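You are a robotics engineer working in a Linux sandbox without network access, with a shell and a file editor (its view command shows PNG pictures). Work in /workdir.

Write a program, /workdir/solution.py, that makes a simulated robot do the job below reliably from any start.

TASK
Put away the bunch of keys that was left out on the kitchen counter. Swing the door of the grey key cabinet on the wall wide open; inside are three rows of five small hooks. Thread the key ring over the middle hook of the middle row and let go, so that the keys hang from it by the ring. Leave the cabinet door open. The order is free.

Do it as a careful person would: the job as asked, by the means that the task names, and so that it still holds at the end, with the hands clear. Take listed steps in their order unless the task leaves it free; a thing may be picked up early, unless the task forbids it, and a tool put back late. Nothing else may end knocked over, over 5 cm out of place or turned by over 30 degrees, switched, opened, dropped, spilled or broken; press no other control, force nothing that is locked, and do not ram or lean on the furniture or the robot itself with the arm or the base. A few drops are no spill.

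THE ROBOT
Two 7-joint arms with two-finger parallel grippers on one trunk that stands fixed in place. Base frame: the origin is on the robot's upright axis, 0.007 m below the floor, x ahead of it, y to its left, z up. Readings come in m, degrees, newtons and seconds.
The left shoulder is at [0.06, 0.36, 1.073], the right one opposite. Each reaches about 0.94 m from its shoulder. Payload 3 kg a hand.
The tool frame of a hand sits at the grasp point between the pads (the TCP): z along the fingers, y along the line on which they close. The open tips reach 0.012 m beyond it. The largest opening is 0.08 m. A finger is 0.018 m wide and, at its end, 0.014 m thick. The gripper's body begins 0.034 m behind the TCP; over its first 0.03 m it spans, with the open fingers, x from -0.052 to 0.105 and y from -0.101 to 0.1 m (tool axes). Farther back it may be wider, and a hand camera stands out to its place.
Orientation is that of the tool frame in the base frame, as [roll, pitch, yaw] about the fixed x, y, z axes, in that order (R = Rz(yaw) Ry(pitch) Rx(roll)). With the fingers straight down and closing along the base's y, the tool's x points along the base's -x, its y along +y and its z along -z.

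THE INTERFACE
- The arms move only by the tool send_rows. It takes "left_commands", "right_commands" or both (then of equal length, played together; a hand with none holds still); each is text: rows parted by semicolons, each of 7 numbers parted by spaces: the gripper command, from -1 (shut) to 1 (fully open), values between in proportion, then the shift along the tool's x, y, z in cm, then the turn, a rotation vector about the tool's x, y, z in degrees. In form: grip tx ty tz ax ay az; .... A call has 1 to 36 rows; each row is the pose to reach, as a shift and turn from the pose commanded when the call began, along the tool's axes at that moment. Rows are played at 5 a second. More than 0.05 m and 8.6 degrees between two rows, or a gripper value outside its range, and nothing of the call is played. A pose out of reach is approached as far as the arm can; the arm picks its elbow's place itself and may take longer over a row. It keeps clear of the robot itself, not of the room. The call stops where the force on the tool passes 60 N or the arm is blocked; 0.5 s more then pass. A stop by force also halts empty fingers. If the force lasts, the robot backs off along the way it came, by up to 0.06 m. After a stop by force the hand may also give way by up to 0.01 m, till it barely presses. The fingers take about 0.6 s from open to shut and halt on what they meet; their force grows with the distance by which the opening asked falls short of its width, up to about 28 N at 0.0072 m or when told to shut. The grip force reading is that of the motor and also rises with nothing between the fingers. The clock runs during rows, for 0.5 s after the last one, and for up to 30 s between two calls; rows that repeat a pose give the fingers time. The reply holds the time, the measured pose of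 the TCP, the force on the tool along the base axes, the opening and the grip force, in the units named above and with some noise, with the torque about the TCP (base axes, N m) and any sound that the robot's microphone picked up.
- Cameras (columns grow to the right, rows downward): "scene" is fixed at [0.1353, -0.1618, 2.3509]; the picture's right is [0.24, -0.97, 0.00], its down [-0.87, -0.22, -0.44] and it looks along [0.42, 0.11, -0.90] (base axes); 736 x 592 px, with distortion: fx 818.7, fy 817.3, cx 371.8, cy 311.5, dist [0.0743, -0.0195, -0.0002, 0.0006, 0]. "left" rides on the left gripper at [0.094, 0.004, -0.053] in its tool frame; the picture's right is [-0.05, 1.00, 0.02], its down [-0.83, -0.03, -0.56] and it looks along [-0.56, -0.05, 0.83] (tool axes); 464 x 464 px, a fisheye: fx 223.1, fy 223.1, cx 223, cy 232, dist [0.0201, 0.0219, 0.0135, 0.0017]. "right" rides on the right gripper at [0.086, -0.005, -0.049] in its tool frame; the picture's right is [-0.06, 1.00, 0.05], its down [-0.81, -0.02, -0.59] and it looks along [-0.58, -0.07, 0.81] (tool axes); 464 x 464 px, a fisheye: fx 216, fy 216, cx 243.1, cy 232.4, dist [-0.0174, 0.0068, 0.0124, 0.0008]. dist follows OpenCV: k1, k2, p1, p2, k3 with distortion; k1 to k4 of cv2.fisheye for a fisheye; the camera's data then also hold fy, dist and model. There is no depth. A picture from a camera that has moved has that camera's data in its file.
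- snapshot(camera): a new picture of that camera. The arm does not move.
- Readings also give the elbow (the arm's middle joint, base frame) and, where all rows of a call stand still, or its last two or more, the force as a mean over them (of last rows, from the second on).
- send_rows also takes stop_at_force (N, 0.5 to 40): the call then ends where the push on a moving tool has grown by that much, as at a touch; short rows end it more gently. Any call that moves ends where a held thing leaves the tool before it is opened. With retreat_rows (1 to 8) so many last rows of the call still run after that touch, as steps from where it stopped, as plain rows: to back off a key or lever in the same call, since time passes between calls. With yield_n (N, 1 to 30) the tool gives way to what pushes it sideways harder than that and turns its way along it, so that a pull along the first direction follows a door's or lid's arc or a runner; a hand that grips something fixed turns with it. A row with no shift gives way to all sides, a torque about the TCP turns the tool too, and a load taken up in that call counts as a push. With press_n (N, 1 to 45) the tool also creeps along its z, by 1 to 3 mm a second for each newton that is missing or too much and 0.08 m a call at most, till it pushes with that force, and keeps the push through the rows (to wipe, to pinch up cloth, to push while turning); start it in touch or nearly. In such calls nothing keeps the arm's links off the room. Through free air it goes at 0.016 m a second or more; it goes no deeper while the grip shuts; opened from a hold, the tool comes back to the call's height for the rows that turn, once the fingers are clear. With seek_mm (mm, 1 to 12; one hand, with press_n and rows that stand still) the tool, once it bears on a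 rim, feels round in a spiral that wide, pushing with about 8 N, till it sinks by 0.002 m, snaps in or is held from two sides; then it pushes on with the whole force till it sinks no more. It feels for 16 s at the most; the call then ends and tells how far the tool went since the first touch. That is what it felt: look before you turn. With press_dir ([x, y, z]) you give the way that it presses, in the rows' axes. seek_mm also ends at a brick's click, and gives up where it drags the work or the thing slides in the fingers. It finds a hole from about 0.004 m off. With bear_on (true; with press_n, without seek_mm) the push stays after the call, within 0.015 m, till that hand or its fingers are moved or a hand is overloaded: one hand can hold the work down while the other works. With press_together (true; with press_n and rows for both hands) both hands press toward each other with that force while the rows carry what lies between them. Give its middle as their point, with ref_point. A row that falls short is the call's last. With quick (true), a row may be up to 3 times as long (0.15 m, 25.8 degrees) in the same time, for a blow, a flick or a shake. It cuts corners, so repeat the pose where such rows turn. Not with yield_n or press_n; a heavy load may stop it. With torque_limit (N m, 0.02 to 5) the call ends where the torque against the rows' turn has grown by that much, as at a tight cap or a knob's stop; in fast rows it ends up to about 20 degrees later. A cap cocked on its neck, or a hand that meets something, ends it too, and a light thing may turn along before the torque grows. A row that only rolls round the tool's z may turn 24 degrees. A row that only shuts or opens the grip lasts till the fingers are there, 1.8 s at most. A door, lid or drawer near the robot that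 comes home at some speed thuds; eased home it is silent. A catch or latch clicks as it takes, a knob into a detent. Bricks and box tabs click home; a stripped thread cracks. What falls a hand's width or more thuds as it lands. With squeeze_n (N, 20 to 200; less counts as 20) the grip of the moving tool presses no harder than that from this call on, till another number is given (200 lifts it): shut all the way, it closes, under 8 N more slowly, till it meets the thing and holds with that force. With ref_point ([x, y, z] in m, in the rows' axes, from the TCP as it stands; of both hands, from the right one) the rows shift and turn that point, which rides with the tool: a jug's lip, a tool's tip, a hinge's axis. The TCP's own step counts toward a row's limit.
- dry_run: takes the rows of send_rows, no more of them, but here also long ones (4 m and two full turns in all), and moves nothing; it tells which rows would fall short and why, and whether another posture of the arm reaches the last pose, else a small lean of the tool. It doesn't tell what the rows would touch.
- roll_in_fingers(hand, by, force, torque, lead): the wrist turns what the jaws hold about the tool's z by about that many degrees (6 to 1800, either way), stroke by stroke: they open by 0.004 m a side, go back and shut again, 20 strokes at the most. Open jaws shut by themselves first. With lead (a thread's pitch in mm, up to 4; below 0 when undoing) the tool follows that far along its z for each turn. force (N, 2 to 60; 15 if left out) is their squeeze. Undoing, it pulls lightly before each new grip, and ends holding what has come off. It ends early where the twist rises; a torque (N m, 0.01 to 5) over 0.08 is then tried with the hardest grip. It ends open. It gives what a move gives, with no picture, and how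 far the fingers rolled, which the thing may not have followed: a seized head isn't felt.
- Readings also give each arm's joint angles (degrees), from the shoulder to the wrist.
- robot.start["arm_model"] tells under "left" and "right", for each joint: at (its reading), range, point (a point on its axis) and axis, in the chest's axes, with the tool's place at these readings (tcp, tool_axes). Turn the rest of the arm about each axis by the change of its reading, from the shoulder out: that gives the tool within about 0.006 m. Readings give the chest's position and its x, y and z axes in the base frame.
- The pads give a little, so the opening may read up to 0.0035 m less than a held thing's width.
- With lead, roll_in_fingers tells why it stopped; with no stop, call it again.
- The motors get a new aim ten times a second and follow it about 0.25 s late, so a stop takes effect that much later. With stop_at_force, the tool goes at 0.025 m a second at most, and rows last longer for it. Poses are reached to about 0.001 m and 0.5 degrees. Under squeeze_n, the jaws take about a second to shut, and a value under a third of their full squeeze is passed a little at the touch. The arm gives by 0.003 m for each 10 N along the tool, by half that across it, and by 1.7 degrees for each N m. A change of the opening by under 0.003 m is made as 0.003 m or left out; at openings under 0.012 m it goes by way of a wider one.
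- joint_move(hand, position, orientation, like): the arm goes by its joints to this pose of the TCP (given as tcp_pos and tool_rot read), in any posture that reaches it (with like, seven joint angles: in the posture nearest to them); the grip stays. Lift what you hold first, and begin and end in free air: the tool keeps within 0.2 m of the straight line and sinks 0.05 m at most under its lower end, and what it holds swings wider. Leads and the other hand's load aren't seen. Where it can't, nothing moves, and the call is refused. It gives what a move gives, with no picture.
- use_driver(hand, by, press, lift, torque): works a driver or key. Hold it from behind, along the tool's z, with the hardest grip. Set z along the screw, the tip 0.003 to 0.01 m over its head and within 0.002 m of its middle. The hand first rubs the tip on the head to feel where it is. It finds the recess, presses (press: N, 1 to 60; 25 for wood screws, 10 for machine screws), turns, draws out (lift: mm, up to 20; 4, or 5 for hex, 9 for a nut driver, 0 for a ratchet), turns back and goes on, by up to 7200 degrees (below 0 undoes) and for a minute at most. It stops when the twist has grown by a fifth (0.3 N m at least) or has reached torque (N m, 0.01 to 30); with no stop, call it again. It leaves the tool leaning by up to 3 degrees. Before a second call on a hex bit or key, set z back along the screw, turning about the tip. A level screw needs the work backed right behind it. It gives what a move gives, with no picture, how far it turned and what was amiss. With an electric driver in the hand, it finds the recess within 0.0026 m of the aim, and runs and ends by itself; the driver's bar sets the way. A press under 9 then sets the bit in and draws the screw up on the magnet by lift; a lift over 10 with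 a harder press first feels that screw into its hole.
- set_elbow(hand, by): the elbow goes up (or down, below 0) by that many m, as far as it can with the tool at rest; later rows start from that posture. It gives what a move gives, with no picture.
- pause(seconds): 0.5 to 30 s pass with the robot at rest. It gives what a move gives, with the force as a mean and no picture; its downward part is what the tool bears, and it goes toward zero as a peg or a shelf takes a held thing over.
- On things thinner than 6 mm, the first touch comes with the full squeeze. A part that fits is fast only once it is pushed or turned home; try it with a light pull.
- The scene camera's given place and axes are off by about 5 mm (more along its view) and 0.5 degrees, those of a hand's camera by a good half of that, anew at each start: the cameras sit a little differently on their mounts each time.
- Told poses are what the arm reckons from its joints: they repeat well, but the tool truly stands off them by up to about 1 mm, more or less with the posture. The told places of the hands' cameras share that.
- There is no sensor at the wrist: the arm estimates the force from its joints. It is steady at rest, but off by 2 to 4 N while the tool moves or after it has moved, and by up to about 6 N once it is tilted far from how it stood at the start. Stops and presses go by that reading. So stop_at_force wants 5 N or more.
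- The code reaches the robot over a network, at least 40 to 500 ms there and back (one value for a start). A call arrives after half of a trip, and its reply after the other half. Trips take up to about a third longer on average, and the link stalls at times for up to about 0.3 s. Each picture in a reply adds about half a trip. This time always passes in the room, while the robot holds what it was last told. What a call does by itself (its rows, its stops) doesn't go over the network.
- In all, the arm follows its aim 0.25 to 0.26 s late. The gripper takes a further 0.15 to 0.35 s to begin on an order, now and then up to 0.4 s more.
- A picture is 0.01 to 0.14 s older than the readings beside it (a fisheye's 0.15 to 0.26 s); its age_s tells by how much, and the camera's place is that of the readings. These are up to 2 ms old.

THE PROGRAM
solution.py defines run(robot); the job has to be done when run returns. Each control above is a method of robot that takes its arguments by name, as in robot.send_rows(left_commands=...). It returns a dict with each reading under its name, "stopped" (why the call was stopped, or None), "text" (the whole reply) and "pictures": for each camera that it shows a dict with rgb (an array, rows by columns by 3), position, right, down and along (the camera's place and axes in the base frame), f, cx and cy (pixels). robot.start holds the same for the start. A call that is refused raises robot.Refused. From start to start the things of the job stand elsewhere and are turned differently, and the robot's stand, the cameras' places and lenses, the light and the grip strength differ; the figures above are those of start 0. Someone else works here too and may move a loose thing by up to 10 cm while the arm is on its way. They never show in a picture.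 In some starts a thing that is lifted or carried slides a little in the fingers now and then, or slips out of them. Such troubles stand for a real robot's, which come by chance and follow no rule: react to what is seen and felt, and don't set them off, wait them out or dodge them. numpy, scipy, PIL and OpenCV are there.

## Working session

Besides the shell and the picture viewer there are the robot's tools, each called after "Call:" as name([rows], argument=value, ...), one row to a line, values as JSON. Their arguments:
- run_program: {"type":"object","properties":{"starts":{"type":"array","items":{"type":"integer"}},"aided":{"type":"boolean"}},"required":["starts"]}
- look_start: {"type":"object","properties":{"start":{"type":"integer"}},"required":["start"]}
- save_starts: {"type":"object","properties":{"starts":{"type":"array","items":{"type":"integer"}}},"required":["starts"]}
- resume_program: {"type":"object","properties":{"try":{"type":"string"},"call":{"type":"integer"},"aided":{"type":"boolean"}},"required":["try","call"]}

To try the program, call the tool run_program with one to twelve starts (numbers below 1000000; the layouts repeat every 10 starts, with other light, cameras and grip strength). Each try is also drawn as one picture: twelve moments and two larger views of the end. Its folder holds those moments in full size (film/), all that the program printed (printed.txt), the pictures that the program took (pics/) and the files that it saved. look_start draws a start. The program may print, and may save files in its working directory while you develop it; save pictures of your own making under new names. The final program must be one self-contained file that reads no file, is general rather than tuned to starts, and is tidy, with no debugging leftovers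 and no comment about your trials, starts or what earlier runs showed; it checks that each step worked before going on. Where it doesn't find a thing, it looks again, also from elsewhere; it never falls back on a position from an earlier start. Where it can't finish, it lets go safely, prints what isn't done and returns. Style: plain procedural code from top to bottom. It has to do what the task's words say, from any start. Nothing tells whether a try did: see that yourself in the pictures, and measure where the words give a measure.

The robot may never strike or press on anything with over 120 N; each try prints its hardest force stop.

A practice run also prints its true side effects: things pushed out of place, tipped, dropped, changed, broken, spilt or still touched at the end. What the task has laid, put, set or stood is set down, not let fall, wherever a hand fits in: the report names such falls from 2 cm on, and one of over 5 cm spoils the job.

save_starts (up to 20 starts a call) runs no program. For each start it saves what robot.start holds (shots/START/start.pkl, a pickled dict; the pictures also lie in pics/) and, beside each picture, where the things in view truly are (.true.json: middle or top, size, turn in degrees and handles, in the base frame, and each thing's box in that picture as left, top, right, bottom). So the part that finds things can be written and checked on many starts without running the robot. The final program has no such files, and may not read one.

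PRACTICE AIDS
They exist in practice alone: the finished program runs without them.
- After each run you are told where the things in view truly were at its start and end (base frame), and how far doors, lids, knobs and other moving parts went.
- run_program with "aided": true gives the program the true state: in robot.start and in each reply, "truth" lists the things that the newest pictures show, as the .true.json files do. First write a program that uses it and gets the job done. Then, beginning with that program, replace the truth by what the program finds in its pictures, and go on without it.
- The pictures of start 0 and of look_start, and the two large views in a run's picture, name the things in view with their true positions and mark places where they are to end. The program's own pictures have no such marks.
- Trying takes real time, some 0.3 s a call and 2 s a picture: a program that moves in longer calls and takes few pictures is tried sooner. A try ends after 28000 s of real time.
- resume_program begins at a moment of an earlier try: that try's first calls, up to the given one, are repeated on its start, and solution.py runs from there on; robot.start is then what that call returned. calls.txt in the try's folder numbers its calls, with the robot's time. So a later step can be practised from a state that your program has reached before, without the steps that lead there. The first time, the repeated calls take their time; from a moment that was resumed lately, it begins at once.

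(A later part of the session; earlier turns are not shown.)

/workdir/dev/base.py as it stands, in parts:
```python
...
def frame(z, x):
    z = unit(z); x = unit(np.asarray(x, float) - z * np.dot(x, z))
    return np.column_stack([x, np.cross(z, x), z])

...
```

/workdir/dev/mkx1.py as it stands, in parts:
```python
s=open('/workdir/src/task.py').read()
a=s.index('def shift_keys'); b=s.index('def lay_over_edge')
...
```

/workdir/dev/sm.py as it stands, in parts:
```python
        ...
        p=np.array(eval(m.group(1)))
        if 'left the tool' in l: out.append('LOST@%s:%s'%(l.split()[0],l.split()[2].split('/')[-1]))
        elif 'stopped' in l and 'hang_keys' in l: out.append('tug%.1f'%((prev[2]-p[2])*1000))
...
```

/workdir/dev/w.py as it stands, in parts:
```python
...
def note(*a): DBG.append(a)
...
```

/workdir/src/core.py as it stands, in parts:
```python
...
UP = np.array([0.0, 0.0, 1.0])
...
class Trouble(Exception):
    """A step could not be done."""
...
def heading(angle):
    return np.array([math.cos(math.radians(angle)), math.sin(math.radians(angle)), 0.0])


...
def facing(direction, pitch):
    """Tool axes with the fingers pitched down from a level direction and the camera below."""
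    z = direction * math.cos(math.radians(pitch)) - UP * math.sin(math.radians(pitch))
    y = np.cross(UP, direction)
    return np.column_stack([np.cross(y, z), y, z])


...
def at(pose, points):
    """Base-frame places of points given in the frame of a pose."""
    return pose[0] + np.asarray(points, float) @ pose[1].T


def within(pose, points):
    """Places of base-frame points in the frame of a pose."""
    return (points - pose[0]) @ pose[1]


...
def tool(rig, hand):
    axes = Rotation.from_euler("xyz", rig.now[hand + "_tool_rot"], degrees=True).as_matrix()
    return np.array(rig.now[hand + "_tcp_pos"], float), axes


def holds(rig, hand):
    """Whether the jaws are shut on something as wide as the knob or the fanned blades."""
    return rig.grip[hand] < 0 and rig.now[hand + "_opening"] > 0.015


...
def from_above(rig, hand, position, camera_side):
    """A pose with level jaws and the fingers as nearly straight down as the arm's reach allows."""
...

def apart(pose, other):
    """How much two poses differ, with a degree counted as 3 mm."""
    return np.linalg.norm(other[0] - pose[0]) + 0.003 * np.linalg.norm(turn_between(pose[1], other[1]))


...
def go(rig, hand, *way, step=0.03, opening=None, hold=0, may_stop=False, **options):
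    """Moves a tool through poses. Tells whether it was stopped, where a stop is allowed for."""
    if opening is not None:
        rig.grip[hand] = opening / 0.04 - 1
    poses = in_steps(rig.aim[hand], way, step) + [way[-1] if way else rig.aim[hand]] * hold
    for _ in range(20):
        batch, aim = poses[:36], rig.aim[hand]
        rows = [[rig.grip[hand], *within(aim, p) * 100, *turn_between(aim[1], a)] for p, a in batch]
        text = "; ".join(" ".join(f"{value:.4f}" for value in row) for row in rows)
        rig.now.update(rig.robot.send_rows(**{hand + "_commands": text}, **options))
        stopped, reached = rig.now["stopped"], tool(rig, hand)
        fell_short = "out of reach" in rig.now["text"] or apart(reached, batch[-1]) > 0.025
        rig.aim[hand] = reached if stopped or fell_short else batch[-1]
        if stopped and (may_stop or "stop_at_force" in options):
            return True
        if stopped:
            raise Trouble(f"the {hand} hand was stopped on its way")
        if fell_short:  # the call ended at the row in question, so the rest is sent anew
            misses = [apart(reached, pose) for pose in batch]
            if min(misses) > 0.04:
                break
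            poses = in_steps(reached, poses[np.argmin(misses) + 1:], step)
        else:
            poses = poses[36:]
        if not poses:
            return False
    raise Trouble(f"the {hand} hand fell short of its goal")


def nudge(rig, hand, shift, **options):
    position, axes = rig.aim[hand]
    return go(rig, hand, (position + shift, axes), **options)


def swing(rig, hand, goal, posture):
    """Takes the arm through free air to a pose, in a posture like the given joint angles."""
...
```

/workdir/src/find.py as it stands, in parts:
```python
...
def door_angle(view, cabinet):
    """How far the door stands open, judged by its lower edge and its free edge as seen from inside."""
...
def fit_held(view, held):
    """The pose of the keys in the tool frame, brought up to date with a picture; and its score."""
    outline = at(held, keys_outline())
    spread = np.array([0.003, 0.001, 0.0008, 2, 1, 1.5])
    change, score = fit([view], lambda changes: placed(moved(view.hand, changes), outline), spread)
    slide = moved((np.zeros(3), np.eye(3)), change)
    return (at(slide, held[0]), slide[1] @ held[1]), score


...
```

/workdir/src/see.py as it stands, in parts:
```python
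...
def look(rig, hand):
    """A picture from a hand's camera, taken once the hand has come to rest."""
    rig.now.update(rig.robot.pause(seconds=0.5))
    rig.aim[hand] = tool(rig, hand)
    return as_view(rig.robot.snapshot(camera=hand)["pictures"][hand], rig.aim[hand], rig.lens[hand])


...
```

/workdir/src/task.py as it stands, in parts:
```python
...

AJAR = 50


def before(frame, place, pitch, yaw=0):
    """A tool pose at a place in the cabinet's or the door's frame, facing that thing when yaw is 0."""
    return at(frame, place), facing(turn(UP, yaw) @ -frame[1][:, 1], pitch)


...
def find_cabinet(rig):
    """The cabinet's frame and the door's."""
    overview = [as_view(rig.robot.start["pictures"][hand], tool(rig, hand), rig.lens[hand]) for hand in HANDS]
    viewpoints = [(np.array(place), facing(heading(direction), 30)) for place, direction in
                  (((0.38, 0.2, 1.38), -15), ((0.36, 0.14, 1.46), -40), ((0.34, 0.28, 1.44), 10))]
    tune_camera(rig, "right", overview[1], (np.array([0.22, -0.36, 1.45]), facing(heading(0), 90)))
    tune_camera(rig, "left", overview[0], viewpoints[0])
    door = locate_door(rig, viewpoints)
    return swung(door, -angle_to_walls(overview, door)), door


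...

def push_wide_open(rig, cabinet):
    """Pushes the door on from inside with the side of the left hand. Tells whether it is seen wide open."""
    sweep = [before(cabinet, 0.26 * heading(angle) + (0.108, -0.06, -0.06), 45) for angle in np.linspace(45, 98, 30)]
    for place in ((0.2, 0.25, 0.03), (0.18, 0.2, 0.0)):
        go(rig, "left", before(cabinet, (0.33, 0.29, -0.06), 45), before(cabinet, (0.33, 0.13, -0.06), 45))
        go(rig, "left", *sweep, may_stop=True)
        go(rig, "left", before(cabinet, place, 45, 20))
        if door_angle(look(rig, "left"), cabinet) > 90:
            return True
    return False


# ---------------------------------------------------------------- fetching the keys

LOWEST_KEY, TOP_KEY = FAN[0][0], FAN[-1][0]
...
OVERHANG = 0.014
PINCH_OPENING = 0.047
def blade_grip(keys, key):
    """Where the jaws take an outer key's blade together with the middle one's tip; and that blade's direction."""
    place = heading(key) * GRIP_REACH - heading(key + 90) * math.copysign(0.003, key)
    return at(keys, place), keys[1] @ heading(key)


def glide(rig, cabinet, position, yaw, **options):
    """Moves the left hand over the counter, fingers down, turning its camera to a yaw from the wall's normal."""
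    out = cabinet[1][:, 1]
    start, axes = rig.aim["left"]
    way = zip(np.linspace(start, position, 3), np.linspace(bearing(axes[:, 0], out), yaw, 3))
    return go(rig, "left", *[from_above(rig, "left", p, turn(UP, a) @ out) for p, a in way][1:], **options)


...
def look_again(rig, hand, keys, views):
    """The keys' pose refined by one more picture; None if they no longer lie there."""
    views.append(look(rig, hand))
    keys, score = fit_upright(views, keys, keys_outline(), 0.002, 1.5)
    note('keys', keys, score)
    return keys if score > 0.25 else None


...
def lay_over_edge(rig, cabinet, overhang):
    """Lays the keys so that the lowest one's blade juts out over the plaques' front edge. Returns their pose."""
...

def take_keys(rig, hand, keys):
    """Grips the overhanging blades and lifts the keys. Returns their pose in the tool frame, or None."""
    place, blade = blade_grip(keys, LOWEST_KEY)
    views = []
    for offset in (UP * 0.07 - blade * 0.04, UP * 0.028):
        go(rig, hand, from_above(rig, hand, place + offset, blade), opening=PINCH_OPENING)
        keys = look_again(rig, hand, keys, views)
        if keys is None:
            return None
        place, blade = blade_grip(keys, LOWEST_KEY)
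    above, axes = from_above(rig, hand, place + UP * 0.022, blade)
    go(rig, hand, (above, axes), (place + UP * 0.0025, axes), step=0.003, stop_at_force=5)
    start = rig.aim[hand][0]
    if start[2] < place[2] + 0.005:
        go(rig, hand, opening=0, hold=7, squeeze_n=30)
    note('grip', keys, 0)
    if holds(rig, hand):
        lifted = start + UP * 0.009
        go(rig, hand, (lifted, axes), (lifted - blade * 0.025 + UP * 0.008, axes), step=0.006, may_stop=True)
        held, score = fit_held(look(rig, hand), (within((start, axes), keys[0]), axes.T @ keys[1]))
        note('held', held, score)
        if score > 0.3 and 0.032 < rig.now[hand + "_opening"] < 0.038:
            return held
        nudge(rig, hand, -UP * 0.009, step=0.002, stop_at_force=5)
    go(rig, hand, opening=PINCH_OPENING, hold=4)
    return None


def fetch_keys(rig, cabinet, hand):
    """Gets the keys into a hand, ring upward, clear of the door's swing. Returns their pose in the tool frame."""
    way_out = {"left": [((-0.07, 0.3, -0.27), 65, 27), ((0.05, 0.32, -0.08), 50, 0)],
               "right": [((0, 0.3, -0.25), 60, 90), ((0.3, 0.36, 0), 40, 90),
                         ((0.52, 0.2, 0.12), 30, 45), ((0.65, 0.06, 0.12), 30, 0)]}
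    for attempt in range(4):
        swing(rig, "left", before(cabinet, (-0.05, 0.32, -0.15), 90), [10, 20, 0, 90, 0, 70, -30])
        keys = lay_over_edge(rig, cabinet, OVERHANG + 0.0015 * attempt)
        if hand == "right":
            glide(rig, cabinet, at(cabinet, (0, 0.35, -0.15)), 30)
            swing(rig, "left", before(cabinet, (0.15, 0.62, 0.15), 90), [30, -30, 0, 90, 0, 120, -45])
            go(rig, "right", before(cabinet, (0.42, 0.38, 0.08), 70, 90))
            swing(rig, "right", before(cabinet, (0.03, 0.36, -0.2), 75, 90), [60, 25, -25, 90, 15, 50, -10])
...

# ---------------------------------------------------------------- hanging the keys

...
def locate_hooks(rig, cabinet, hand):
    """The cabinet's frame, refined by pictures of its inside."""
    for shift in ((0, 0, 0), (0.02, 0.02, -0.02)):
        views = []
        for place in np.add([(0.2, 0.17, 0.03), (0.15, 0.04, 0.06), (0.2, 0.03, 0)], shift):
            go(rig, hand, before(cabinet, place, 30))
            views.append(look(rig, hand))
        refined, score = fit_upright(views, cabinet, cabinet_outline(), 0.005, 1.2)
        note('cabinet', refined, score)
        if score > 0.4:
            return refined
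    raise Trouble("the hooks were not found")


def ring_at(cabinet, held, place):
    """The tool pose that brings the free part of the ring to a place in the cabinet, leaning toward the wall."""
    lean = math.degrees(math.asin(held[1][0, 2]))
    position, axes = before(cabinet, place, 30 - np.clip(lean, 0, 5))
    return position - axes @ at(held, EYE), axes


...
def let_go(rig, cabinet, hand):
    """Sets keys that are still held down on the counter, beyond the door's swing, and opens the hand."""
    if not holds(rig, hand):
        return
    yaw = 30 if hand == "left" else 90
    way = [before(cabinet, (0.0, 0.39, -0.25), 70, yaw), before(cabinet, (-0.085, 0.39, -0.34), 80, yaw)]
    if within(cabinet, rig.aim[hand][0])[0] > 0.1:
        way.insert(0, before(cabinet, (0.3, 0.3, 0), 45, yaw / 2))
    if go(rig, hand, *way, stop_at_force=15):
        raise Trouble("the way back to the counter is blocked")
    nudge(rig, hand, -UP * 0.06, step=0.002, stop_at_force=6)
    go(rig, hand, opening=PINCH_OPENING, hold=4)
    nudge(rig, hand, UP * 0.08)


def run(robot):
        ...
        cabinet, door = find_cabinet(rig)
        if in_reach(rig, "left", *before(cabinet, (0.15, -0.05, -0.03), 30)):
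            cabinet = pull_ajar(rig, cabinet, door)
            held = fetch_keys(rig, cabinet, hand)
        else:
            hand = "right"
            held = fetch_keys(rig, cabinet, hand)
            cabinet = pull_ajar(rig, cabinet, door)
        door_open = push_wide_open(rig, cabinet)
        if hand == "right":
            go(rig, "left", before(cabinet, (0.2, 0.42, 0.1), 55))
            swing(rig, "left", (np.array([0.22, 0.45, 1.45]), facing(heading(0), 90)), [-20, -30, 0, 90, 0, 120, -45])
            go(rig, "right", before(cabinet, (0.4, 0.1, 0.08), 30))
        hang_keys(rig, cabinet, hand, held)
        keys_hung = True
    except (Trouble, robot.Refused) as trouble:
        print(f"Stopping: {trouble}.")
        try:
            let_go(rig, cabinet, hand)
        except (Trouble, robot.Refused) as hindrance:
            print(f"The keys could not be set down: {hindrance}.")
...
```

```bash
cd /workdir; cp -r src /tmp/src_027; python - <<'EOF'
s=open('src/task.py').read()
s=s.replace('''AJAR = 50

''','''AJAR = 50
CARRY = 15  # pitch of the fingers at which the heads of the held keys rest on the pads

''')
a=s.index('def push_wide_open'); b=s.index('# ---------------------------------------------------------------- fetching')
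s=s[:a]+'''def push_wide_open(rig, cabinet, pitch):
    """Pushes the door on from inside with the side of the left hand. Tells whether it is seen wide open."""
    centre = np.array([0.108, -0.06, -0.06]) if pitch > CARRY else np.array([0.106, -0.075, -0.06])
    sweep = [before(cabinet, centre + 0.26 * heading(angle), pitch) for angle in np.linspace(45, 98, 30)]
    for place in ((0.2, 0.25, 0.03), (0.18, 0.2, 0.0)):
        go(rig, "left", before(cabinet, (0.33, 0.29, -0.06), pitch), before(cabinet, centre + (0.222, 0.19, 0), pitch))
        go(rig, "left", *sweep, may_stop=True)
        go(rig, "left", before(cabinet, place, pitch, 20))
        if door_angle(look(rig, "left"), cabinet) > 90:
            return True
    return False


'''+s[b:]
a=s.index('def take_keys'); b=s.index('# ---------------------------------------------------------------- hanging')
s=s[:a]+'''def take_keys(rig, hand, keys):
    """Grips the overhanging blades squarely. Returns the keys' pose before and in the tool frame, or None."""
    place, blade = blade_grip(keys, LOWEST_KEY)
    views = []
    for offset in (UP * 0.07 - blade * 0.04, UP * 0.028):
        go(rig, hand, from_above(rig, hand, place + offset, blade), opening=PINCH_OPENING)
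        keys = look_again(rig, hand, keys, views)
        if keys is None:
            return None
        place, blade = blade_grip(keys, LOWEST_KEY)
    above, axes = from_above(rig, hand, place + UP * 0.022, blade)
    go(rig, hand, (above, axes), (place + UP * 0.0025, axes), step=0.003, stop_at_force=5)
    start = rig.aim[hand][0]
    if start[2] < place[2] + 0.004:
        go(rig, hand, opening=0, hold=7, squeeze_n=30)
    note('grip', keys, 0)
    if not 0.033 < rig.now[hand + "_opening"] < 0.038:
        go(rig, hand, opening=PINCH_OPENING, hold=4)
        return None
    nudge(rig, hand, UP * 0.005, step=0.003, may_stop=True)
    if axes[2, 0] < -0.04:
        # Only blades that lie square to the pads stay put. A hand that had to lean
        # therefore draws back and rights itself while the ring rests on the plaque.
        go(rig, hand, from_above(rig, hand, start + blade * 0.028 + UP * 0.008, blade), step=0.006, may_stop=True)
        nudge(rig, hand, -UP * 0.011, step=0.002, hold=3, may_stop=True)
        nudge(rig, hand, UP * 0.011, step=0.004, may_stop=True)
    square = facing(-blade, 90)
    return keys, (within((start, square), keys[0]), square.T @ keys[1])


def set_down(rig, hand, depth):
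    """Lowers the keys till the hand meets what is below, lets go and rises again."""
    nudge(rig, hand, -UP * depth, step=0.002, stop_at_force=6)
    go(rig, hand, opening=PINCH_OPENING, hold=4)
    nudge(rig, hand, UP * 0.05, step=0.012)


def turn_ring_up(rig, cabinet, hand, keys, held):
    """Raises the keys over the plaque and turns them upright. Tells whether they still sit well in the hand."""
    place, blade = blade_grip(keys, LOWEST_KEY)
    spot = within(cabinet, place - blade * 0.035)
    yaws = (15, 0) if hand == "left" else (83, 83)
    way = [from_above(rig, hand, at(cabinet, spot + UP * 0.02), blade),
           before(cabinet, spot + UP * 0.04, 60, yaws[0]), before(cabinet, spot + UP * 0.13, CARRY, yaws[1])]
    go(rig, hand, way[0], step=0.01, may_stop=True)
    if holds(rig, hand):
        go(rig, hand, *way[1:], may_stop=True)
    view = look(rig, hand)
    if not holds(rig, hand):
        return False
    _, score = fit_held(view, held)
    note('held', _, score)
    if score > 0.24:
        return True
    go(rig, hand, way[1], (way[1][0], way[0][1]), stop_at_force=15)
    set_down(rig, hand, 0.04)
    return False


def fetch_keys(rig, cabinet, hand):
    """Gets the keys into a hand, ring upward, clear of the door's swing. Returns their pose in the tool frame."""
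    way_out = {"left": [((0.05, 0.32, -0.08), 0)],
               "right": [((0, 0.28, -0.08), 83), ((0.3, 0.36, 0.05), 90), ((0.52, 0.2, 0.12), 45), ((0.65, 0.06, 0.12), 0)]}
    for attempt in range(4):
        swing(rig, "left", before(cabinet, (-0.05, 0.32, -0.15), 90), [10, 20, 0, 90, 0, 70, -30])
        keys = lay_over_edge(rig, cabinet, OVERHANG + 0.0015 * attempt)
        if hand == "right":
            glide(rig, cabinet, at(cabinet, (0, 0.35, -0.15)), 30)
            swing(rig, "left", before(cabinet, (0.15, 0.62, 0.15), 90), [30, -30, 0, 90, 0, 120, -45])
            go(rig, "right", before(cabinet, (0.42, 0.38, 0.08), 70, 90))
            swing(rig, "right", before(cabinet, (0.03, 0.36, -0.2), 75, 90), [60, 25, -25, 90, 15, 50, -10])
        taken = take_keys(rig, hand, keys)
        if taken and turn_ring_up(rig, cabinet, hand, *taken):
            go(rig, hand, *[before(cabinet, place, CARRY, yaw) for place, yaw in way_out[hand]], may_stop=True)
            if holds(rig, hand):
                return taken[1]
        nudge(rig, hand, UP * 0.04, step=0.012, opening=PINCH_OPENING)
        if hand == "right":
            go(rig, "right", before(cabinet, (0.1, 0.36, -0.1), 60, 90), before(cabinet, (0.42, 0.38, 0.08), 70, 90))
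            park(rig, "right")
        else:
            go(rig, "left", before(cabinet, (-0.03, 0.32, -0.15), 50))
    raise Trouble("the keys could not be picked up")


'''+s[b:]
s=s.replace("go(rig, hand, before(cabinet, place, 30))\n            views","go(rig, hand, before(cabinet, place, CARRY))\n            views")
s=s.replace('''    lean = math.degrees(math.asin(held[1][0, 2]))
    position, axes = before(cabinet, place, 30 - np.clip(lean, 0, 5))
''','''    position, axes = before(cabinet, place, CARRY + 5)
''')
s=s.replace("door_open = push_wide_open(rig, cabinet)","door_open = push_wide_open(rig, cabinet, CARRY if hand == \"left\" else 45)")
s=s.replace('''            swing(rig, "left", (np.array([0.22, 0.45, 1.45]), facing(heading(0), 90)), [-20, -30, 0, 90, 0, 120, -45])
            go(rig, "right", before(cabinet, (0.4, 0.1, 0.08), 30))''','''            park(rig, "left")
            go(rig, "right", before(cabinet, (0.4, 0.1, 0.08), CARRY))''')
s=s.replace('''(np.array([0.22, -0.36, 1.45]), facing(heading(0), 90)))''','''parking_pose("right"))''')
s=s.replace('''    nudge(rig, hand, -UP * 0.06, step=0.002, stop_at_force=6)
    go(rig, hand, opening=PINCH_OPENING, hold=4)
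    nudge(rig, hand, UP * 0.08)
''','''    set_down(rig, hand, 0.06)
''')
open('src/task.py','w').write(s)
s=open('src/find.py').read()
s=s.replace("[0.003, 0.001, 0.0008, 2, 1, 1.5]","[0.003, 0.001, 0.0003, 2, 2, 1.5]")
open('src/find.py','w').write(s)
s=open('src/core.py').read()
s=s.replace('''        if stopped and (may_stop or "stop_at_force" in options):
            return True
''','''        if stopped and may_stop:
            rest(rig, hand, 1.5)  # jaws that have lost their load shut in this time
        if stopped and (may_stop or "stop_at_force" in options):
            return True
''')
s=s.replace('''def apart(pose''','''def rest(rig, hand, seconds):
    rig.now.update(rig.robot.pause(seconds=seconds))
    rig.aim[hand] = tool(rig, hand)


def apart(pose''')
s=s.rstrip('\n')+'''


def parking_pose(hand):
    return np.array([0.22, 0.45 if hand == "left" else -0.36, 1.45]), facing(heading(0), 90)


def park(rig, hand):
    swing(rig, hand, parking_pose(hand), [0, -40, 0, 90, 0, 125, -20])


'''
open('src/core.py','w').write(s)
s=open('src/see.py').read()
s=s.replace('''    rig.now.update(rig.robot.pause(seconds=0.5))
    rig.aim[hand] = tool(rig, hand)
''','''    rest(rig, hand, 0.5)
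''')
open('src/see.py','w').write(s)
EOF
dev/mk; python - <<'EOF'
exec(open('/workdir/dev/w.py').read())
print(facing(heading(0),83))
EOF
sed -i "s/        if 'left the tool' in l/        if 'out of reach' in l: out.append('SHORT@%s:%s'%(l.split()[0],l.split()[2].split('\/')[-1]))\n        if 'left the tool' in l/" dev/sm.py
```

```text
935 solution.py
[[-0.9925  0.      0.1219]
 [ 0.      1.      0.    ]
 [-0.1219  0.     -0.9925]]
```

Call:
run_program(starts=[13,29,38,37], aided=true)

```text
start 13: the program ran to its end; ended at 158 s after 85 calls; force stops 0; side effects: none; picture: runs/040_start13/film.png
truly, at the start (base frame, m): key cabinet door middle [0.699, -0.066, 1.294], turned to 19.4 degrees (shut 0.0, open 105.0); bunch of keys middle [0.659, 0.288, 0.931], turned -64.0 degrees
truly, at the end (base frame, m): key cabinet door middle [0.722, 0.131, 1.294], turned to 101.9 degrees (shut 0.0, open 105.0); bunch of keys middle [0.773, -0.133, 1.271], turned 141.0 degrees; middle third key hook top [0.772, -0.132, 1.303], turned -129.0 degrees
truly, parts that move: key cabinet door turns from 0 (shut) to 105 (open) degrees: 19.4 at the start, 19.4 to 101.9 on the way, 101.9 at the end; microwave door turns from 0 (shut) to 100 (open) degrees: 0 at the start, 0 to 0 on the way, 0 at the end; microwave stop button slides from 0 (shut) to 2 (open) mm: -0 at the start, -0 to -0 on the way, -0 at the end; coffee machine switch turns from -7 (shut) to 7 (open) degrees: -7 at the start, -7 to -7 on the way, -7 at the end; microwave start button slides from 0 (shut) to 2 (open) mm: -0 at the start, -0 to -0 on the way, -0 at the end; microwave turntable turns from 0 (shut) to 90 (open) degrees: 0 at the start, 0 to 0 on the way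, 0 at the end; microwave time dial turns from 0 (shut) to 330 (open) degrees: -0 at the start, -0 to -0 on the way, -0 at the end; right counter cupboard door turns from 0 (shut) to 94 (open) degrees: 0 at the start, 0 to 0 on the way, 0 at the end
cpu 18

start 29: the program ran to its end; ended at 218 s after 112 calls; force stops 0; side effects: none; picture: runs/040_start29/film.png
truly, at the start (base frame, m): key cabinet door middle [0.706, -0.168, 1.307], turned to 20.4 degrees (shut 0.0, open 105.0); bunch of keys middle [0.818, 0.085, 0.945], turned 118.0 degrees; middle third key hook top [0.768, -0.248, 1.316], turned -139.0 degrees
truly, at the end (base frame, m): key cabinet door middle [0.763, 0.018, 1.307], turned to 101.2 degrees (shut 0.0, open 105.0); bunch of keys middle [0.769, -0.249, 1.284], turned 99.0 degrees; middle third key hook top [0.768, -0.248, 1.316], turned -139.0 degrees
truly, parts that move: key cabinet door turns from 0 (shut) to 105 (open) degrees: 20.4 at the start, 20.4 to 101.2 on the way, 101.2 at the end; microwave door turns from 0 (shut) to 100 (open) degrees: 0 at the start, 0 to 0 on the way, 0 at the end; microwave time dial turns from 0 (shut) to 330 (open) degrees: -0 at the start, -0 to -0 on the way, -0 at the end; microwave stop button slides from 0 (shut) to 2 (open) mm: -0 at the start, -0 to -0 on the way, -0 at the end; microwave start button slides from 0 (shut) to 2 (open) mm: -0 at the start, -0 to -0 on the way, -0 at the end; coffee machine switch turns from -7 (shut) to 7 (open) degrees: -7 at the start, -7 to -7 on the way, -7 at the end; microwave turntable turns from 0 (shut) to 90 (open) degrees: 0 at the start, 0 to 0 on the way, 0 at the end; right counter cupboard door turns from 0 (shut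) to 94 (open) degrees: 0 at the start, 0 to 0 on the way, 0 at the end
cpu 22

start 38: the program ran to its end; ended at 188 s after 98 calls; force stops 0; side effects: none; picture: runs/040_start38/film.png
truly, at the start (base frame, m): key cabinet door middle [0.627, 0.384, 1.307], turned to 18.4 degrees (shut 0.0, open 105.0); bunch of keys middle [0.534, 0.64, 0.945], turned -174.0 degrees
truly, at the end (base frame, m): key cabinet door middle [0.558, 0.43, 1.307], turned to 50.3 degrees (shut 0.0, open 105.0); bunch of keys middle [0.305, 0.642, 0.921], turned -125.0 degrees; middle third key hook top [0.722, 0.376, 1.316], turned -92.0 degrees; teaspoon middle [0.204, 0.632, 0.925], turned -150.0 degrees; microwave door middle [0.431, 0.784, 1.068], turned to 0.0 degrees (shut 0.0, open 100.0); blank pine plaque middle [0.535, 0.639, 0.937], turned 8.0 degrees; blank pine plaque middle [0.534, 0.637, 0.929], turned 8.0 degrees; blank pine plaque middle [0.534, 0.637, 0.921], turned -172.0 degrees; coffee machine switch middle [0.159, 0.893, 0.936], turned to -7.0 degrees (shut -7.0, open 7.0); printed mug middle [-0.041, 0.712, 0.965], turned -105.0 degrees; microwave turntable middle [0.447, 0.964, 0.966], turned to 0.0 degrees (shut 0.0, open 90.0); coffee jug middle [0.104, 0.951, 1.023], turned -92.0 degrees; microwave stop button middle [0.652, 0.758, 0.967], slid to -0.0 (shut 0.0, open 0.002); microwave time dial middle [0.674, 0.748, 1.074], turned to -0.0 degrees (shut 0.0, open 330.0); microwave start button middle [0.696, 0.756, 0.967], slid to -0.0 (shut 0.0, open 0.002)
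truly, parts that move: key cabinet door turns from 0 (shut) to 105 (open) degrees: 18.4 at the start, 18.4 to 50.3 on the way, 50.3 at the end; microwave door turns from 0 (shut) to 100 (open) degrees: 0 at the start, 0 to 0 on the way, 0 at the end; microwave time dial turns from 0 (shut) to 330 (open) degrees: -0 at the start, -0 to -0 on the way, -0 at the end; microwave stop button slides from 0 (shut) to 2 (open) mm: -0 at the start, -0 to -0 on the way, -0 at the end; microwave start button slides from 0 (shut) to 2 (open) mm: -0 at the start, -0 to -0 on the way, -0 at the end; coffee machine switch turns from -7 (shut) to 7 (open) degrees: -7 at the start, -7 to -7 on the way, -7 at the end; microwave turntable turns from 0 (shut) to 90 (open) degrees: 0 at the start, 0 to 0 on the way, 0 at the end; right counter cupboard door turns from 0 (shut) to 94 (open) degrees: 0 at the start, 0 to 0 on the way, 0 at the end
Stopping: the left hand fell short of its goal.
Not done: the cabinet door is not seen wide open.
Not done: the keys do not hang on the middle hook.
cpu 20

start 37: the program ran to its end; ended at 378 s after 252 calls; force stops 0; side effects: house keys is still touched; picture: runs/040_start37/film.png
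truly, at the start (base frame, m): key cabinet door middle [0.695, -0.189, 1.305], turned to 0.0 degrees (shut 0.0, open 105.0); bunch of keys middle [0.767, 0.076, 0.943], turned 134.0 degrees
truly, at the end (base frame, m): key cabinet door middle [0.706, 0.045, 1.305], turned to 102.5 degrees (shut 0.0, open 105.0); bunch of keys middle [0.487, -0.121, 1.308], turned -165.0 degrees; middle third key hook top [0.73, -0.222, 1.314], turned -134.0 degrees
truly, parts that move: key cabinet door turns from 0 (shut) to 105 (open) degrees: 0 at the start, 0 to 102.5 on the way, 102.5 at the end; microwave door turns from 0 (shut) to 100 (open) degrees: 0 at the start, 0 to 0 on the way, 0 at the end; microwave time dial turns from 0 (shut) to 330 (open) degrees: -0 at the start, -0 to -0 on the way, -0 at the end; microwave stop button slides from 0 (shut) to 2 (open) mm: -0 at the start, -0 to -0 on the way, -0 at the end; coffee machine switch turns from -7 (shut) to 7 (open) degrees: -7 at the start, -7 to -7 on the way, -7 at the end; microwave start button slides from 0 (shut) to 2 (open) mm: -0 at the start, -0 to -0 on the way, -0 at the end; microwave turntable turns from 0 (shut) to 90 (open) degrees: 0 at the start, 0 to 0 on the way, 0 at the end; right counter cupboard door turns from 0 (shut) to 94 (open) degrees: 0 at the start, 0 to 0 on the way, 0 at the end
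Stopping: the left hand fell short of its goal.
The keys could not be set down: the left hand fell short of its goal.
Not done: the keys do not hang on the middle hook.
cpu 47
```

```bash
cd /workdir; cat > dev/ql <<'EOF'
#!/bin/bash
# compact joint log: dev/ql RUN regex
grep -E "$2" /workdir/runs/$1/log.txt | grep -v " snap " | sed -E 's/ send_rows//; s/ p \[[^]]*\] F \[[^]]*\]//; s/[a-z_]+\///g; s/(left|right) hand out of reach, approached as far as the arm can: row [0-9]+//; s/\(1 is at the shoulder\)//; s/, /,/g' | cut -c1-${3:-170}
EOF
chmod +x dev/ql; for r in 13 29; do dev/ql 040_start$r "turn_ring|push_wide|hang_keys|held|angle|fetch_keys (left|right)" | tail -22; echo; done; dev/ql 040_start38 "turn_ring|push_wide|held|fetch_keys left" | head -14; echo; dev/ql 040_start37 "turn_ring|push_wide|held|fetch_keys left|hang" | awk 'NR<8 || NR%6==0'
```

```text
19 joint_move fetch_keys left t 42.0 o 0.0796 0.0 q [14,-2,-4,110,0,72,-28]  
54 turn_ring_up left t 102.5 o 0.0352 26.9 q [14,15,-7,118,3,47,39]  
55 turn_ring_up left t 106.6 o 0.0352 26.6 q [-17,-2,17,136,120,45,-140]  
# held 0.64 [-25.6,2.8,2.8][-179.    0.  -30.] o 0.0352 err [-1.4,0.2,1.1]
58 fetch_keys left t 110.7 o 0.0352 26.1 q [-5,-31,22,143,115,29,-113]  
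59 push_wide_open left t 114.6 o 0.0352 25.5 q [-62,-28,108,98,133,-1,-105]  
60 push_wide_open left t 121.5 o 0.0352 25.4 q [-35,-11,60,118,120,18,-115]  
61 push_wide_open left t 123.5 o 0.0352 25.5 q [-9,-18,56,113,116,-24,-94]  
# angle 0.26 101.0000 0.08
64 locate_hooks left t 127.1 o 0.0352 25.4 q [12,-7,34,111,93,-6,-87]  
67 locate_hooks left t 130.5 o 0.0352 25.1 q [26,14,13,92,25,-1,-28]  
70 locate_hooks left t 133.3 o 0.0352 26.2 q [34,17,9,97,23,-10,-25]  
73 hang_keys left t 138.0 o 0.0352 25.9 q [35,24,4,88,21,-2,-23]  
# held 0.49 [-20.9,2.4,2.8][180.   1. -30.] o 0.0352 err [-0.2,1.0,0.6]
76 hang_keys left t 143.4 o 0.0352 26.5 q [36,30,2,78,20,2,-21]  
77 hang_keys left t 146.1 o 0.0352 25.2 q [35,30,3,79,20,0,-22] stopped in row 10 (left hand): the force on the tool changed by as much as was asked; the commanded pose n
78 hang_keys left t 148.4 o 0.0704 0.1 q [35,30,3,79,20,1,-22]  
79 hang_keys left t 150.7 o 0.0704 0.0 q [31,23,9,91,22,-4,-25]  
80 hang_keys left t 152.8 o 0.0704 0.1 q [41,10,-5,96,12,15,-12]  
83 hang_keys left t 156.6 o 0.0704 0.0 q [40,-15,-1,124,-4,11,4]  

50 fetch_keys right t 97.2 o 0.0799 0.1 q [15,-47,17,115,16,90,-8]  
51 joint_move fetch_keys right t 100.1 o 0.0799 0.2 q [63,24,-24,86,11,57,-3]  
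64 turn_ring_up right t 121.9 o 0.0353 26.9 q [40,63,-19,44,18,53,1]  
65 turn_ring_up right t 125.2 o 0.0353 26.2 q [11,54,38,77,21,-24,-48]  
# held 0.52 [-24.1,2.7,3.5][-178.    3.  -29.] o 0.0353 err [0.1,-1.3,0.1]
68 fetch_keys right t 135.7 o 0.0353 27.2 q [-21,-77,4,150,-33,39,36]  
69 fetch_keys right t 136.6 o 0.0353 27.5 q [-27,-75,4,149,-35,38,39]  
83 push_wide_open left t 167.9 o 0.0796 0.1 q [31,12,24,96,-16,28,14]  
84 push_wide_open left t 175.5 o 0.0796 0.2 q [12,5,19,104,23,30,-33]  
85 push_wide_open left t 177.4 o 0.0796 0.1 q [13,-12,27,109,-6,38,17]  
# angle 0.57 101.0000 0.11
91 locate_hooks right t 188.2 o 0.0353 26.6 q [-59,-51,72,106,-22,58,76]  
94 locate_hooks right t 191.4 o 0.0353 27.0 q [-86,-45,84,89,-22,53,72]  
97 locate_hooks right t 194.2 o 0.0353 26.9 q [-76,-48,76,108,-24,42,77]  
100 hang_keys right t 198.6 o 0.0353 26.4 q [-88,-44,87,99,-21,45,75]  
# held 0.57 [-22.5,2.2,3.5][-178.    3.  -30.] o 0.0353 err [0.6,-0.2,-0.1]
103 hang_keys right t 204.1 o 0.0353 26.8 q [-93,-45,89,98,-21,42,74]  
104 hang_keys right t 206.4 o 0.0353 26.9 q [-92,-45,89,98,-21,42,75] stopped in row 8 (right hand): the force on the tool changed by as much as was asked; the commanded 
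105 hang_keys right t 208.9 o 0.0706 0.0 q [-92,-45,89,98,-21,42,75]  
106 hang_keys right t 211.2 o 0.0706 0.1 q [-86,-46,86,101,-20,45,76]  
107 hang_keys right t 212.5 o 0.0706 0.0 q [-80,-38,85,92,-16,59,68]  
110 hang_keys right t 216.3 o 0.0706 0.1 q [-54,-44,70,101,-14,70,71]  

19 joint_move fetch_keys left t 39.4 o 0.0798 0.0 q [-36,-33,-2,138,-1,75,-40]  
70 turn_ring_up left t 126.3 o 0.0353 25.8 q [-20,6,-9,128,1,46,69]  
71 turn_ring_up left t 130.9 o 0.0353 25.5 q [-15,-12,-20,145,119,40,-142]  
# held 0.70 [-25.7,2.8,2.5][-179.   -0.  -30.] o 0.0353 err [-0.2,-1.0,1.8]
74 fetch_keys left t 134.8 o 0.0353 25.9 q [-30,-78,-2,174,70,34,-78]  
75 push_wide_open left t 136.2 o 0.0353 25.9 q [-64,-88,18,174,90,67,-79]   (row 2: joint 4 at its end ; short by 0.029 m and 0.0 degrees)
76 push_wide_open left t 137.0 o 0.0353 26.3 q [-64,-89,19,174,90,67,-78]   (row 1: joint 4 at its end ; short by 0.025 m and 0.0 degrees)
77 push_wide_open left t 137.8 o 0.0353 25.8 q [-63,-90,19,174,90,67,-77]   (row 1: joint 4 at its end ; short by 0.022 m and 0.0 degrees)
78 push_wide_open left t 138.6 o 0.0353 26.3 q [-63,-90,20,174,90,67,-76]   (row 1: joint 4 at its end ; short by 0.02 m and 0.0 degrees)
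79 push_wide_open left t 139.4 o 0.0353 26.1 q [-62,-91,20,174,90,67,-75]   (row 1: joint 4 at its end ; short by 0.019 m and 0.0 degrees)
80 push_wide_open left t 140.2 o 0.0353 26.7 q [-62,-92,20,174,90,67,-74]   (row 1: joint 4 at its end ; short by 0.017 m and 0.0 degrees)
81 push_wide_open left t 141.0 o 0.0353 25.9 q [-62,-92,21,174,90,66,-74]   (row 1: joint 4 at its end ; short by 0.016 m and 0.0 degrees)
82 push_wide_open left t 141.8 o 0.0353 26.5 q [-61,-93,21,174,90,66,-73]   (row 1: joint 4 at its end ; short by 0.015 m and 0.0 degrees)
83 push_wide_open left t 142.6 o 0.0353 25.5 q [-61,-93,22,174,90,66,-72]   (row 1: joint 4 at its end ; short by 0.014 m and 0.0 degrees)

19 joint_move fetch_keys left t 40.7 o 0.0799 0.0 q [10,1,9,105,0,74,-26]  
33 shift_keys left t 62.5 o 0.0469 0.0 q [19,41,4,76,-3,63,10] stopped in row 10 (left hand): the force on the tool changed by as much as was asked; the commanded pose no
49 shift_keys left t 89.6 o 0.0469 0.1 q [19,38,4,81,-3,62,7] stopped in row 9 (left hand): the force on the tool changed by as much as was asked; the commanded pose now 
52 shift_keys left t 93.7 o 0.0319 0.1 q [21,38,3,81,-2,62,14] stopped in row 3 (left hand): the held thing left the tool; the commanded pose is now the measured one 
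65 shift_keys left t 114.0 o 0.0471 0.1 q [19,38,5,81,-3,61,4] stopped in row 9 (left hand): the force on the tool changed by as much as was asked; the commanded pose now
68 shift_keys left t 118.1 o 0.0279 0.1 q [20,37,3,82,-3,61,12] stopped in row 3 (left hand): the held thing left the tool; the commanded pose is now the measured one 
81 shift_keys left t 137.4 o 0.0471 0.0 q [18,37,5,81,-3,62,0] stopped in row 5 (left hand): the force on the tool changed by as much as was asked; the commanded pose now
118 joint_move fetch_keys left t 200.7 o 0.0475 0.2 q [26,2,-8,104,0,74,-27]  
174 turn_ring_up left t 292.0 o 0.0354 27.5 q [-36,58,72,113,-1,-23,-57]  
181 push_wide_open left t 301.4 o 0.0354 27.6 q [-92,15,165,139,59,-33,-49]   (row 1: joint 3,6 at its end ; short by 0.009 m and 1.0 degrees)
187 push_wide_open left t 314.9 o 0.0354 27.6 q [-104,7,165,113,91,-33,-83]   (row 1: joint 3,6 at its end ; short by 0.025 m and 3.0 degrees)
197 locate_hooks left t 325.0 o 0.0354 27.3 q [29,33,27,41,160,-33,-175]   (row 1: joint 5,6 at its end ; short by 0.019 m and 0.0 degrees)
203 locate_hooks left t 329.7 o 0.0352 27.2 q [29,35,28,39,159,-33,-176]   (row 1: joint 5,6 at its end ; short by 0.016 m and 1.0 degrees)
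213 hang_keys left t 339.1 o 0.0352 27.2 q [33,43,34,35,142,-32,-165]   (row 1: joint 6 at its end ; short by 0.012 m and 1.0 degrees)
219 hang_keys left t 344.3 o 0.0352 27.7 q [34,43,32,34,145,-31,-167]   (row 1: joint 6 at its end ; short by 0.009 m and 1.0 degrees)
225 hang_keys left t 351.1 o 0.0352 27.3 q [32,44,37,34,138,-32,-165]   (row 1: joint 6 at its end ; short by 0.008 m and 1.0 degrees)
231 hang_keys left t 356.2 o 0.0352 27.6 q [32,45,38,34,137,-32,-164]   (row 1: joint 6 at its end ; short by 0.013 m and 2.0 degrees)
```

```bash
cd /workdir; python dev/sm.py 040 | sed -E 's/(SHORT@[0-9]+:[a-z_]+ )+/SHORT.. /g'; sed -n '/^2[0-9] /,/^12[0-9] /p' runs/040_start37/log.txt | head -0; grep -E "^#|shift_keys left|take_keys left" runs/040_start37/log.txt | sed -E 's/ send_rows [a-z_\/]*\// /; s/ q \[[^]]*\]//; s/; the commanded.*//; s/\(left hand\)//; s/the force on the tool changed by as much as was asked/FORCE/' | sed -n 6,78p | cut -c1-150
```

```text
13 ov-24/54 P35.6 ov15/2 G35.2 held0.64[-1.4,0.2,1.1] A101(0.26) held0.49[-0.2,1.0,0.6] tug4.2 | l1.04 d0.54 k0.46 p0.83 c0.66 h0.71
29 ov-42/-115 P34.9 ov-9/-46 P35.6 ov14/1 G35.6 held0.52[0.1,-1.3,0.1] A101(0.57) held0.57[0.6,-0.2,-0.1] tug4.3 | l0.97 d0.48 k0.41 p0.68 c0.61 h0.63
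37 ov-50/-129 P35.0 ov-18/-69 P35.4 LOST@52:shift_keys ov-19/-71 P35.4 LOST@68:shift_keys ov-21/-74 P0.0 ov-21/-75 P35.4 ov14/1 STOP@114:take_keys G47.5 ov14/2 STOP@134:take_keys G47.5 ov14/2 P35.6 ov17/1 G35.4 held0.62[-0.3,0.6,-0.0] SHORT.. A103(0.24) SHORT.. | l1.08 d0.61 k0.36 p0.51 c0.63
38 ov-52/-122 P35.0 ov-23/-74 P35.5 ov14/1 G35.3 held0.70[-0.2,-1.0,1.8] SHORT.. STOP@96:set_down | l1.06 d0.65 k0.39 p0.71
# keys 0.38 [-7.3,4.6,6.0] 6
# keys 0.57 [0.0,0.1,-1.3] 1
# plaque 0.55 [-2.1,1.2,0.2] 0
# over 0.00 -0.0503 -128.80
# keys 0.57 [0.0,0.1,-1.2] 1
33 shift_keys left t 62.5 p [0.7446, 0.0839, 0.9514] F [3.2, 1.0, 2.0] o 0.0469 0.0 stopped in row 10 : FORCE
34 shift_keys left t 63.2 p [0.7445, 0.0838, 0.9514] F [3.1, 1.1, 2.0] o 0.0469 0.1  
35 shift_keys left t 65.8 p [0.7445, 0.0838, 0.9514] F [2.9, 0.9, 1.2] o 0.035 17.8  
# pinch 0.00 o 0.0350 dz 9.6
36 shift_keys left t 69.4 p [0.7331, 0.0646, 0.9528] F [0.1, 2.6, 0.3] o 0.035 17.6  
37 shift_keys left t 70.8 p [0.7332, 0.0646, 0.9528] F [-0.5, 3.0, -0.2] o 0.0469 0.0  
38 shift_keys left t 71.8 p [0.7329, 0.0645, 0.9831] F [1.1, 0.2, -2.1] o 0.0469 0.0  
# keys 0.65 [-0.5,0.6,-1.2] 0
# plaque 0.55 [-0.2,-0.6,-1.5] 0
# over 0.00 -0.0176 -69.01
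# keys 0.52 [-0.5,0.5,-1.0] 0
49 shift_keys left t 89.6 p [0.7277, 0.0847, 0.9515] F [-0.7, 3.2, 0.4] o 0.0469 0.1 stopped in row 9 : FORCE
50 shift_keys left t 90.4 p [0.7276, 0.0848, 0.9526] F [-1.0, 3.1, -1.1] o 0.0469 0.0  
51 shift_keys left t 92.8 p [0.7276, 0.0848, 0.9529] F [-1.1, 3.2, -0.5] o 0.0354 18.2  
# pinch 0.00 o 0.0354 dz 10.9
52 shift_keys left t 93.7 p [0.7263, 0.0795, 0.9548] F [1.5, 0.7, -0.4] o 0.0319 0.1 stopped in row 3 : the held thing left the tool
53 shift_keys left t 95.2 p [0.726, 0.0796, 0.9546] F [1.6, 3.0, -1.2] o 0.0471 0.2  
54 shift_keys left t 96.2 p [0.7264, 0.0794, 0.9844] F [0.4, 1.2, -1.7] o 0.0471 0.0  
# keys 0.68 [0.2,0.4,-1.2] 1
# plaque 0.52 [-2.3,0.8,0.1] -1
# over 0.00 -0.0194 -70.80
# keys 0.49 [0.2,0.4,-1.2] 1
65 shift_keys left t 114.0 p [0.7284, 0.0869, 0.9515] F [1.5, 1.2, 1.7] o 0.0471 0.1 stopped in row 9 : FORCE
66 shift_keys left t 114.8 p [0.7283, 0.0869, 0.9516] F [1.6, 1.3, 1.5] o 0.0471 0.1  
67 shift_keys left t 117.1 p [0.7282, 0.0867, 0.9523] F [1.4, 1.1, 2.4] o 0.0354 17.5  
# pinch 0.00 o 0.0354 dz 10.5
68 shift_keys left t 118.1 p [0.726, 0.0825, 0.9542] F [2.5, 1.7, 0.8] o 0.0279 0.1 stopped in row 3 : the held thing left the tool
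69 shift_keys left t 119.7 p [0.7262, 0.082, 0.9538] F [0.6, 1.7, 1.2] o 0.0471 0.0  
70 shift_keys left t 120.6 p [0.7256, 0.082, 0.9848] F [0.2, 1.7, -1.5] o 0.0471 0.0  
# keys 0.67 [0.4,0.4,-1.1] -0
# plaque 0.51 [-0.8,-0.1,-0.9] -1
# over 0.00 -0.0207 -74.49
# keys 0.60 [0.4,0.4,-1.0] -0
81 shift_keys left t 137.4 p [0.7283, 0.0883, 0.9583] F [2.3, 1.2, -0.1] o 0.0471 0.0 stopped in row 5 : FORCE
82 shift_keys left t 138.2 p [0.7287, 0.0883, 0.9595] F [1.3, 2.2, -1.9] o 0.0471 0.0  
83 shift_keys left t 142.1 p [0.7286, 0.0882, 0.9595] F [1.3, 2.3, -1.8] o 0.0 8.5  
# pinch 0.00 o 0.0000 dz 17.5
84 shift_keys left t 143.9 p [0.7286, 0.0882, 0.9595] F [1.3, 2.3, -1.9] o 0.0473 0.1  
85 shift_keys left t 144.9 p [0.729, 0.0881, 0.9892] F [2.8, 0.9, -2.9] o 0.0473 0.1  
# keys 0.69 [0.4,0.7,-1.3] 0
# plaque 0.56 [-0.9,0.1,-0.9] -0
# over 0.00 -0.0210 -74.66
# keys 0.53 [0.0,0.7,-0.7] -0
96 shift_keys left t 163.2 p [0.7292, 0.0884, 0.9516] F [2.0, 1.1, 2.4] o 0.0473 0.1 stopped in row 11 : FORCE
97 shift_keys left t 164.0 p [0.7287, 0.0883, 0.9515] F [0.4, 1.0, 0.0] o 0.0473 0.1  
98 shift_keys left t 166.3 p [0.7286, 0.0884, 0.9515] F [0.4, 1.1, -0.5] o 0.0354 17.4  
# pinch 0.00 o 0.0354 dz 9.2
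99 shift_keys left t 169.9 p [0.7269, 0.0462, 0.9524] F [1.2, 0.4, 0.5] o 0.0354 17.9  
100 shift_keys left t 171.3 p [0.7269, 0.0462, 0.9524] F [1.8, 1.1, 0.0] o 0.0475 0.0  
101 shift_keys left t 172.3 p [0.7267, 0.0464, 0.9826] F [0.3, 1.9, 0.2] o 0.0475 0.0  
# keys 0.66 [-0.3,-0.9,-1.0] 0
# plaque 0.54 [0.4,-0.3,-1.6] -0
# over 0.00 0.0137 1.47
108 take_keys left t 186.5 p [0.7517, 0.0782, 1.0113] F [1.8, 1.3, 0.4] o 0.0475 0.0  
# keys 0.64 [-0.7,-0.9,-0.6] 0
111 take_keys left t 189.2 p [0.7268, 0.0456, 0.9705] F [-0.6, 4.0, -0.6] o 0.0475 0.1  
# keys 0.47 [-0.5,-0.6,-1.1] 0
114 take_keys left t 192.5 p [0.7277, 0.0462, 0.9638] F [-1.4, 2.8, -0.1] o 0.0475 0.1 stopped in row 5 : FORCE
# grip 0.00 o 0.0475 dz 21.9
115 take_keys left t 193.8 p [0.7277, 0.0462, 0.9641] F [-1.4, 2.7, -0.2] o 0.0475 0.1  
# keys 0.38 [-7.4,4.0,6.0] -3
# keys 0.71 [-0.3,-0.8,-1.4] 1
# plaque 0.63 [1.9,-0.9,-2.7] -0
# over 0.00 0.0140 2.08
128 take_keys left t 216.5 p [0.7517, 0.077, 1.0117] F [0.1, 0.3, -0.6] o 0.0475 0.0  
# keys 0.66 [-0.6,-0.7,-1.4] 0
131 take_keys left t 218.9 p [0.7268, 0.046, 0.9698] F [-0.5, 2.4, -2.4] o 0.0475 0.0  
# keys 0.54 [-0.7,-0.7,-1.2] 0
```

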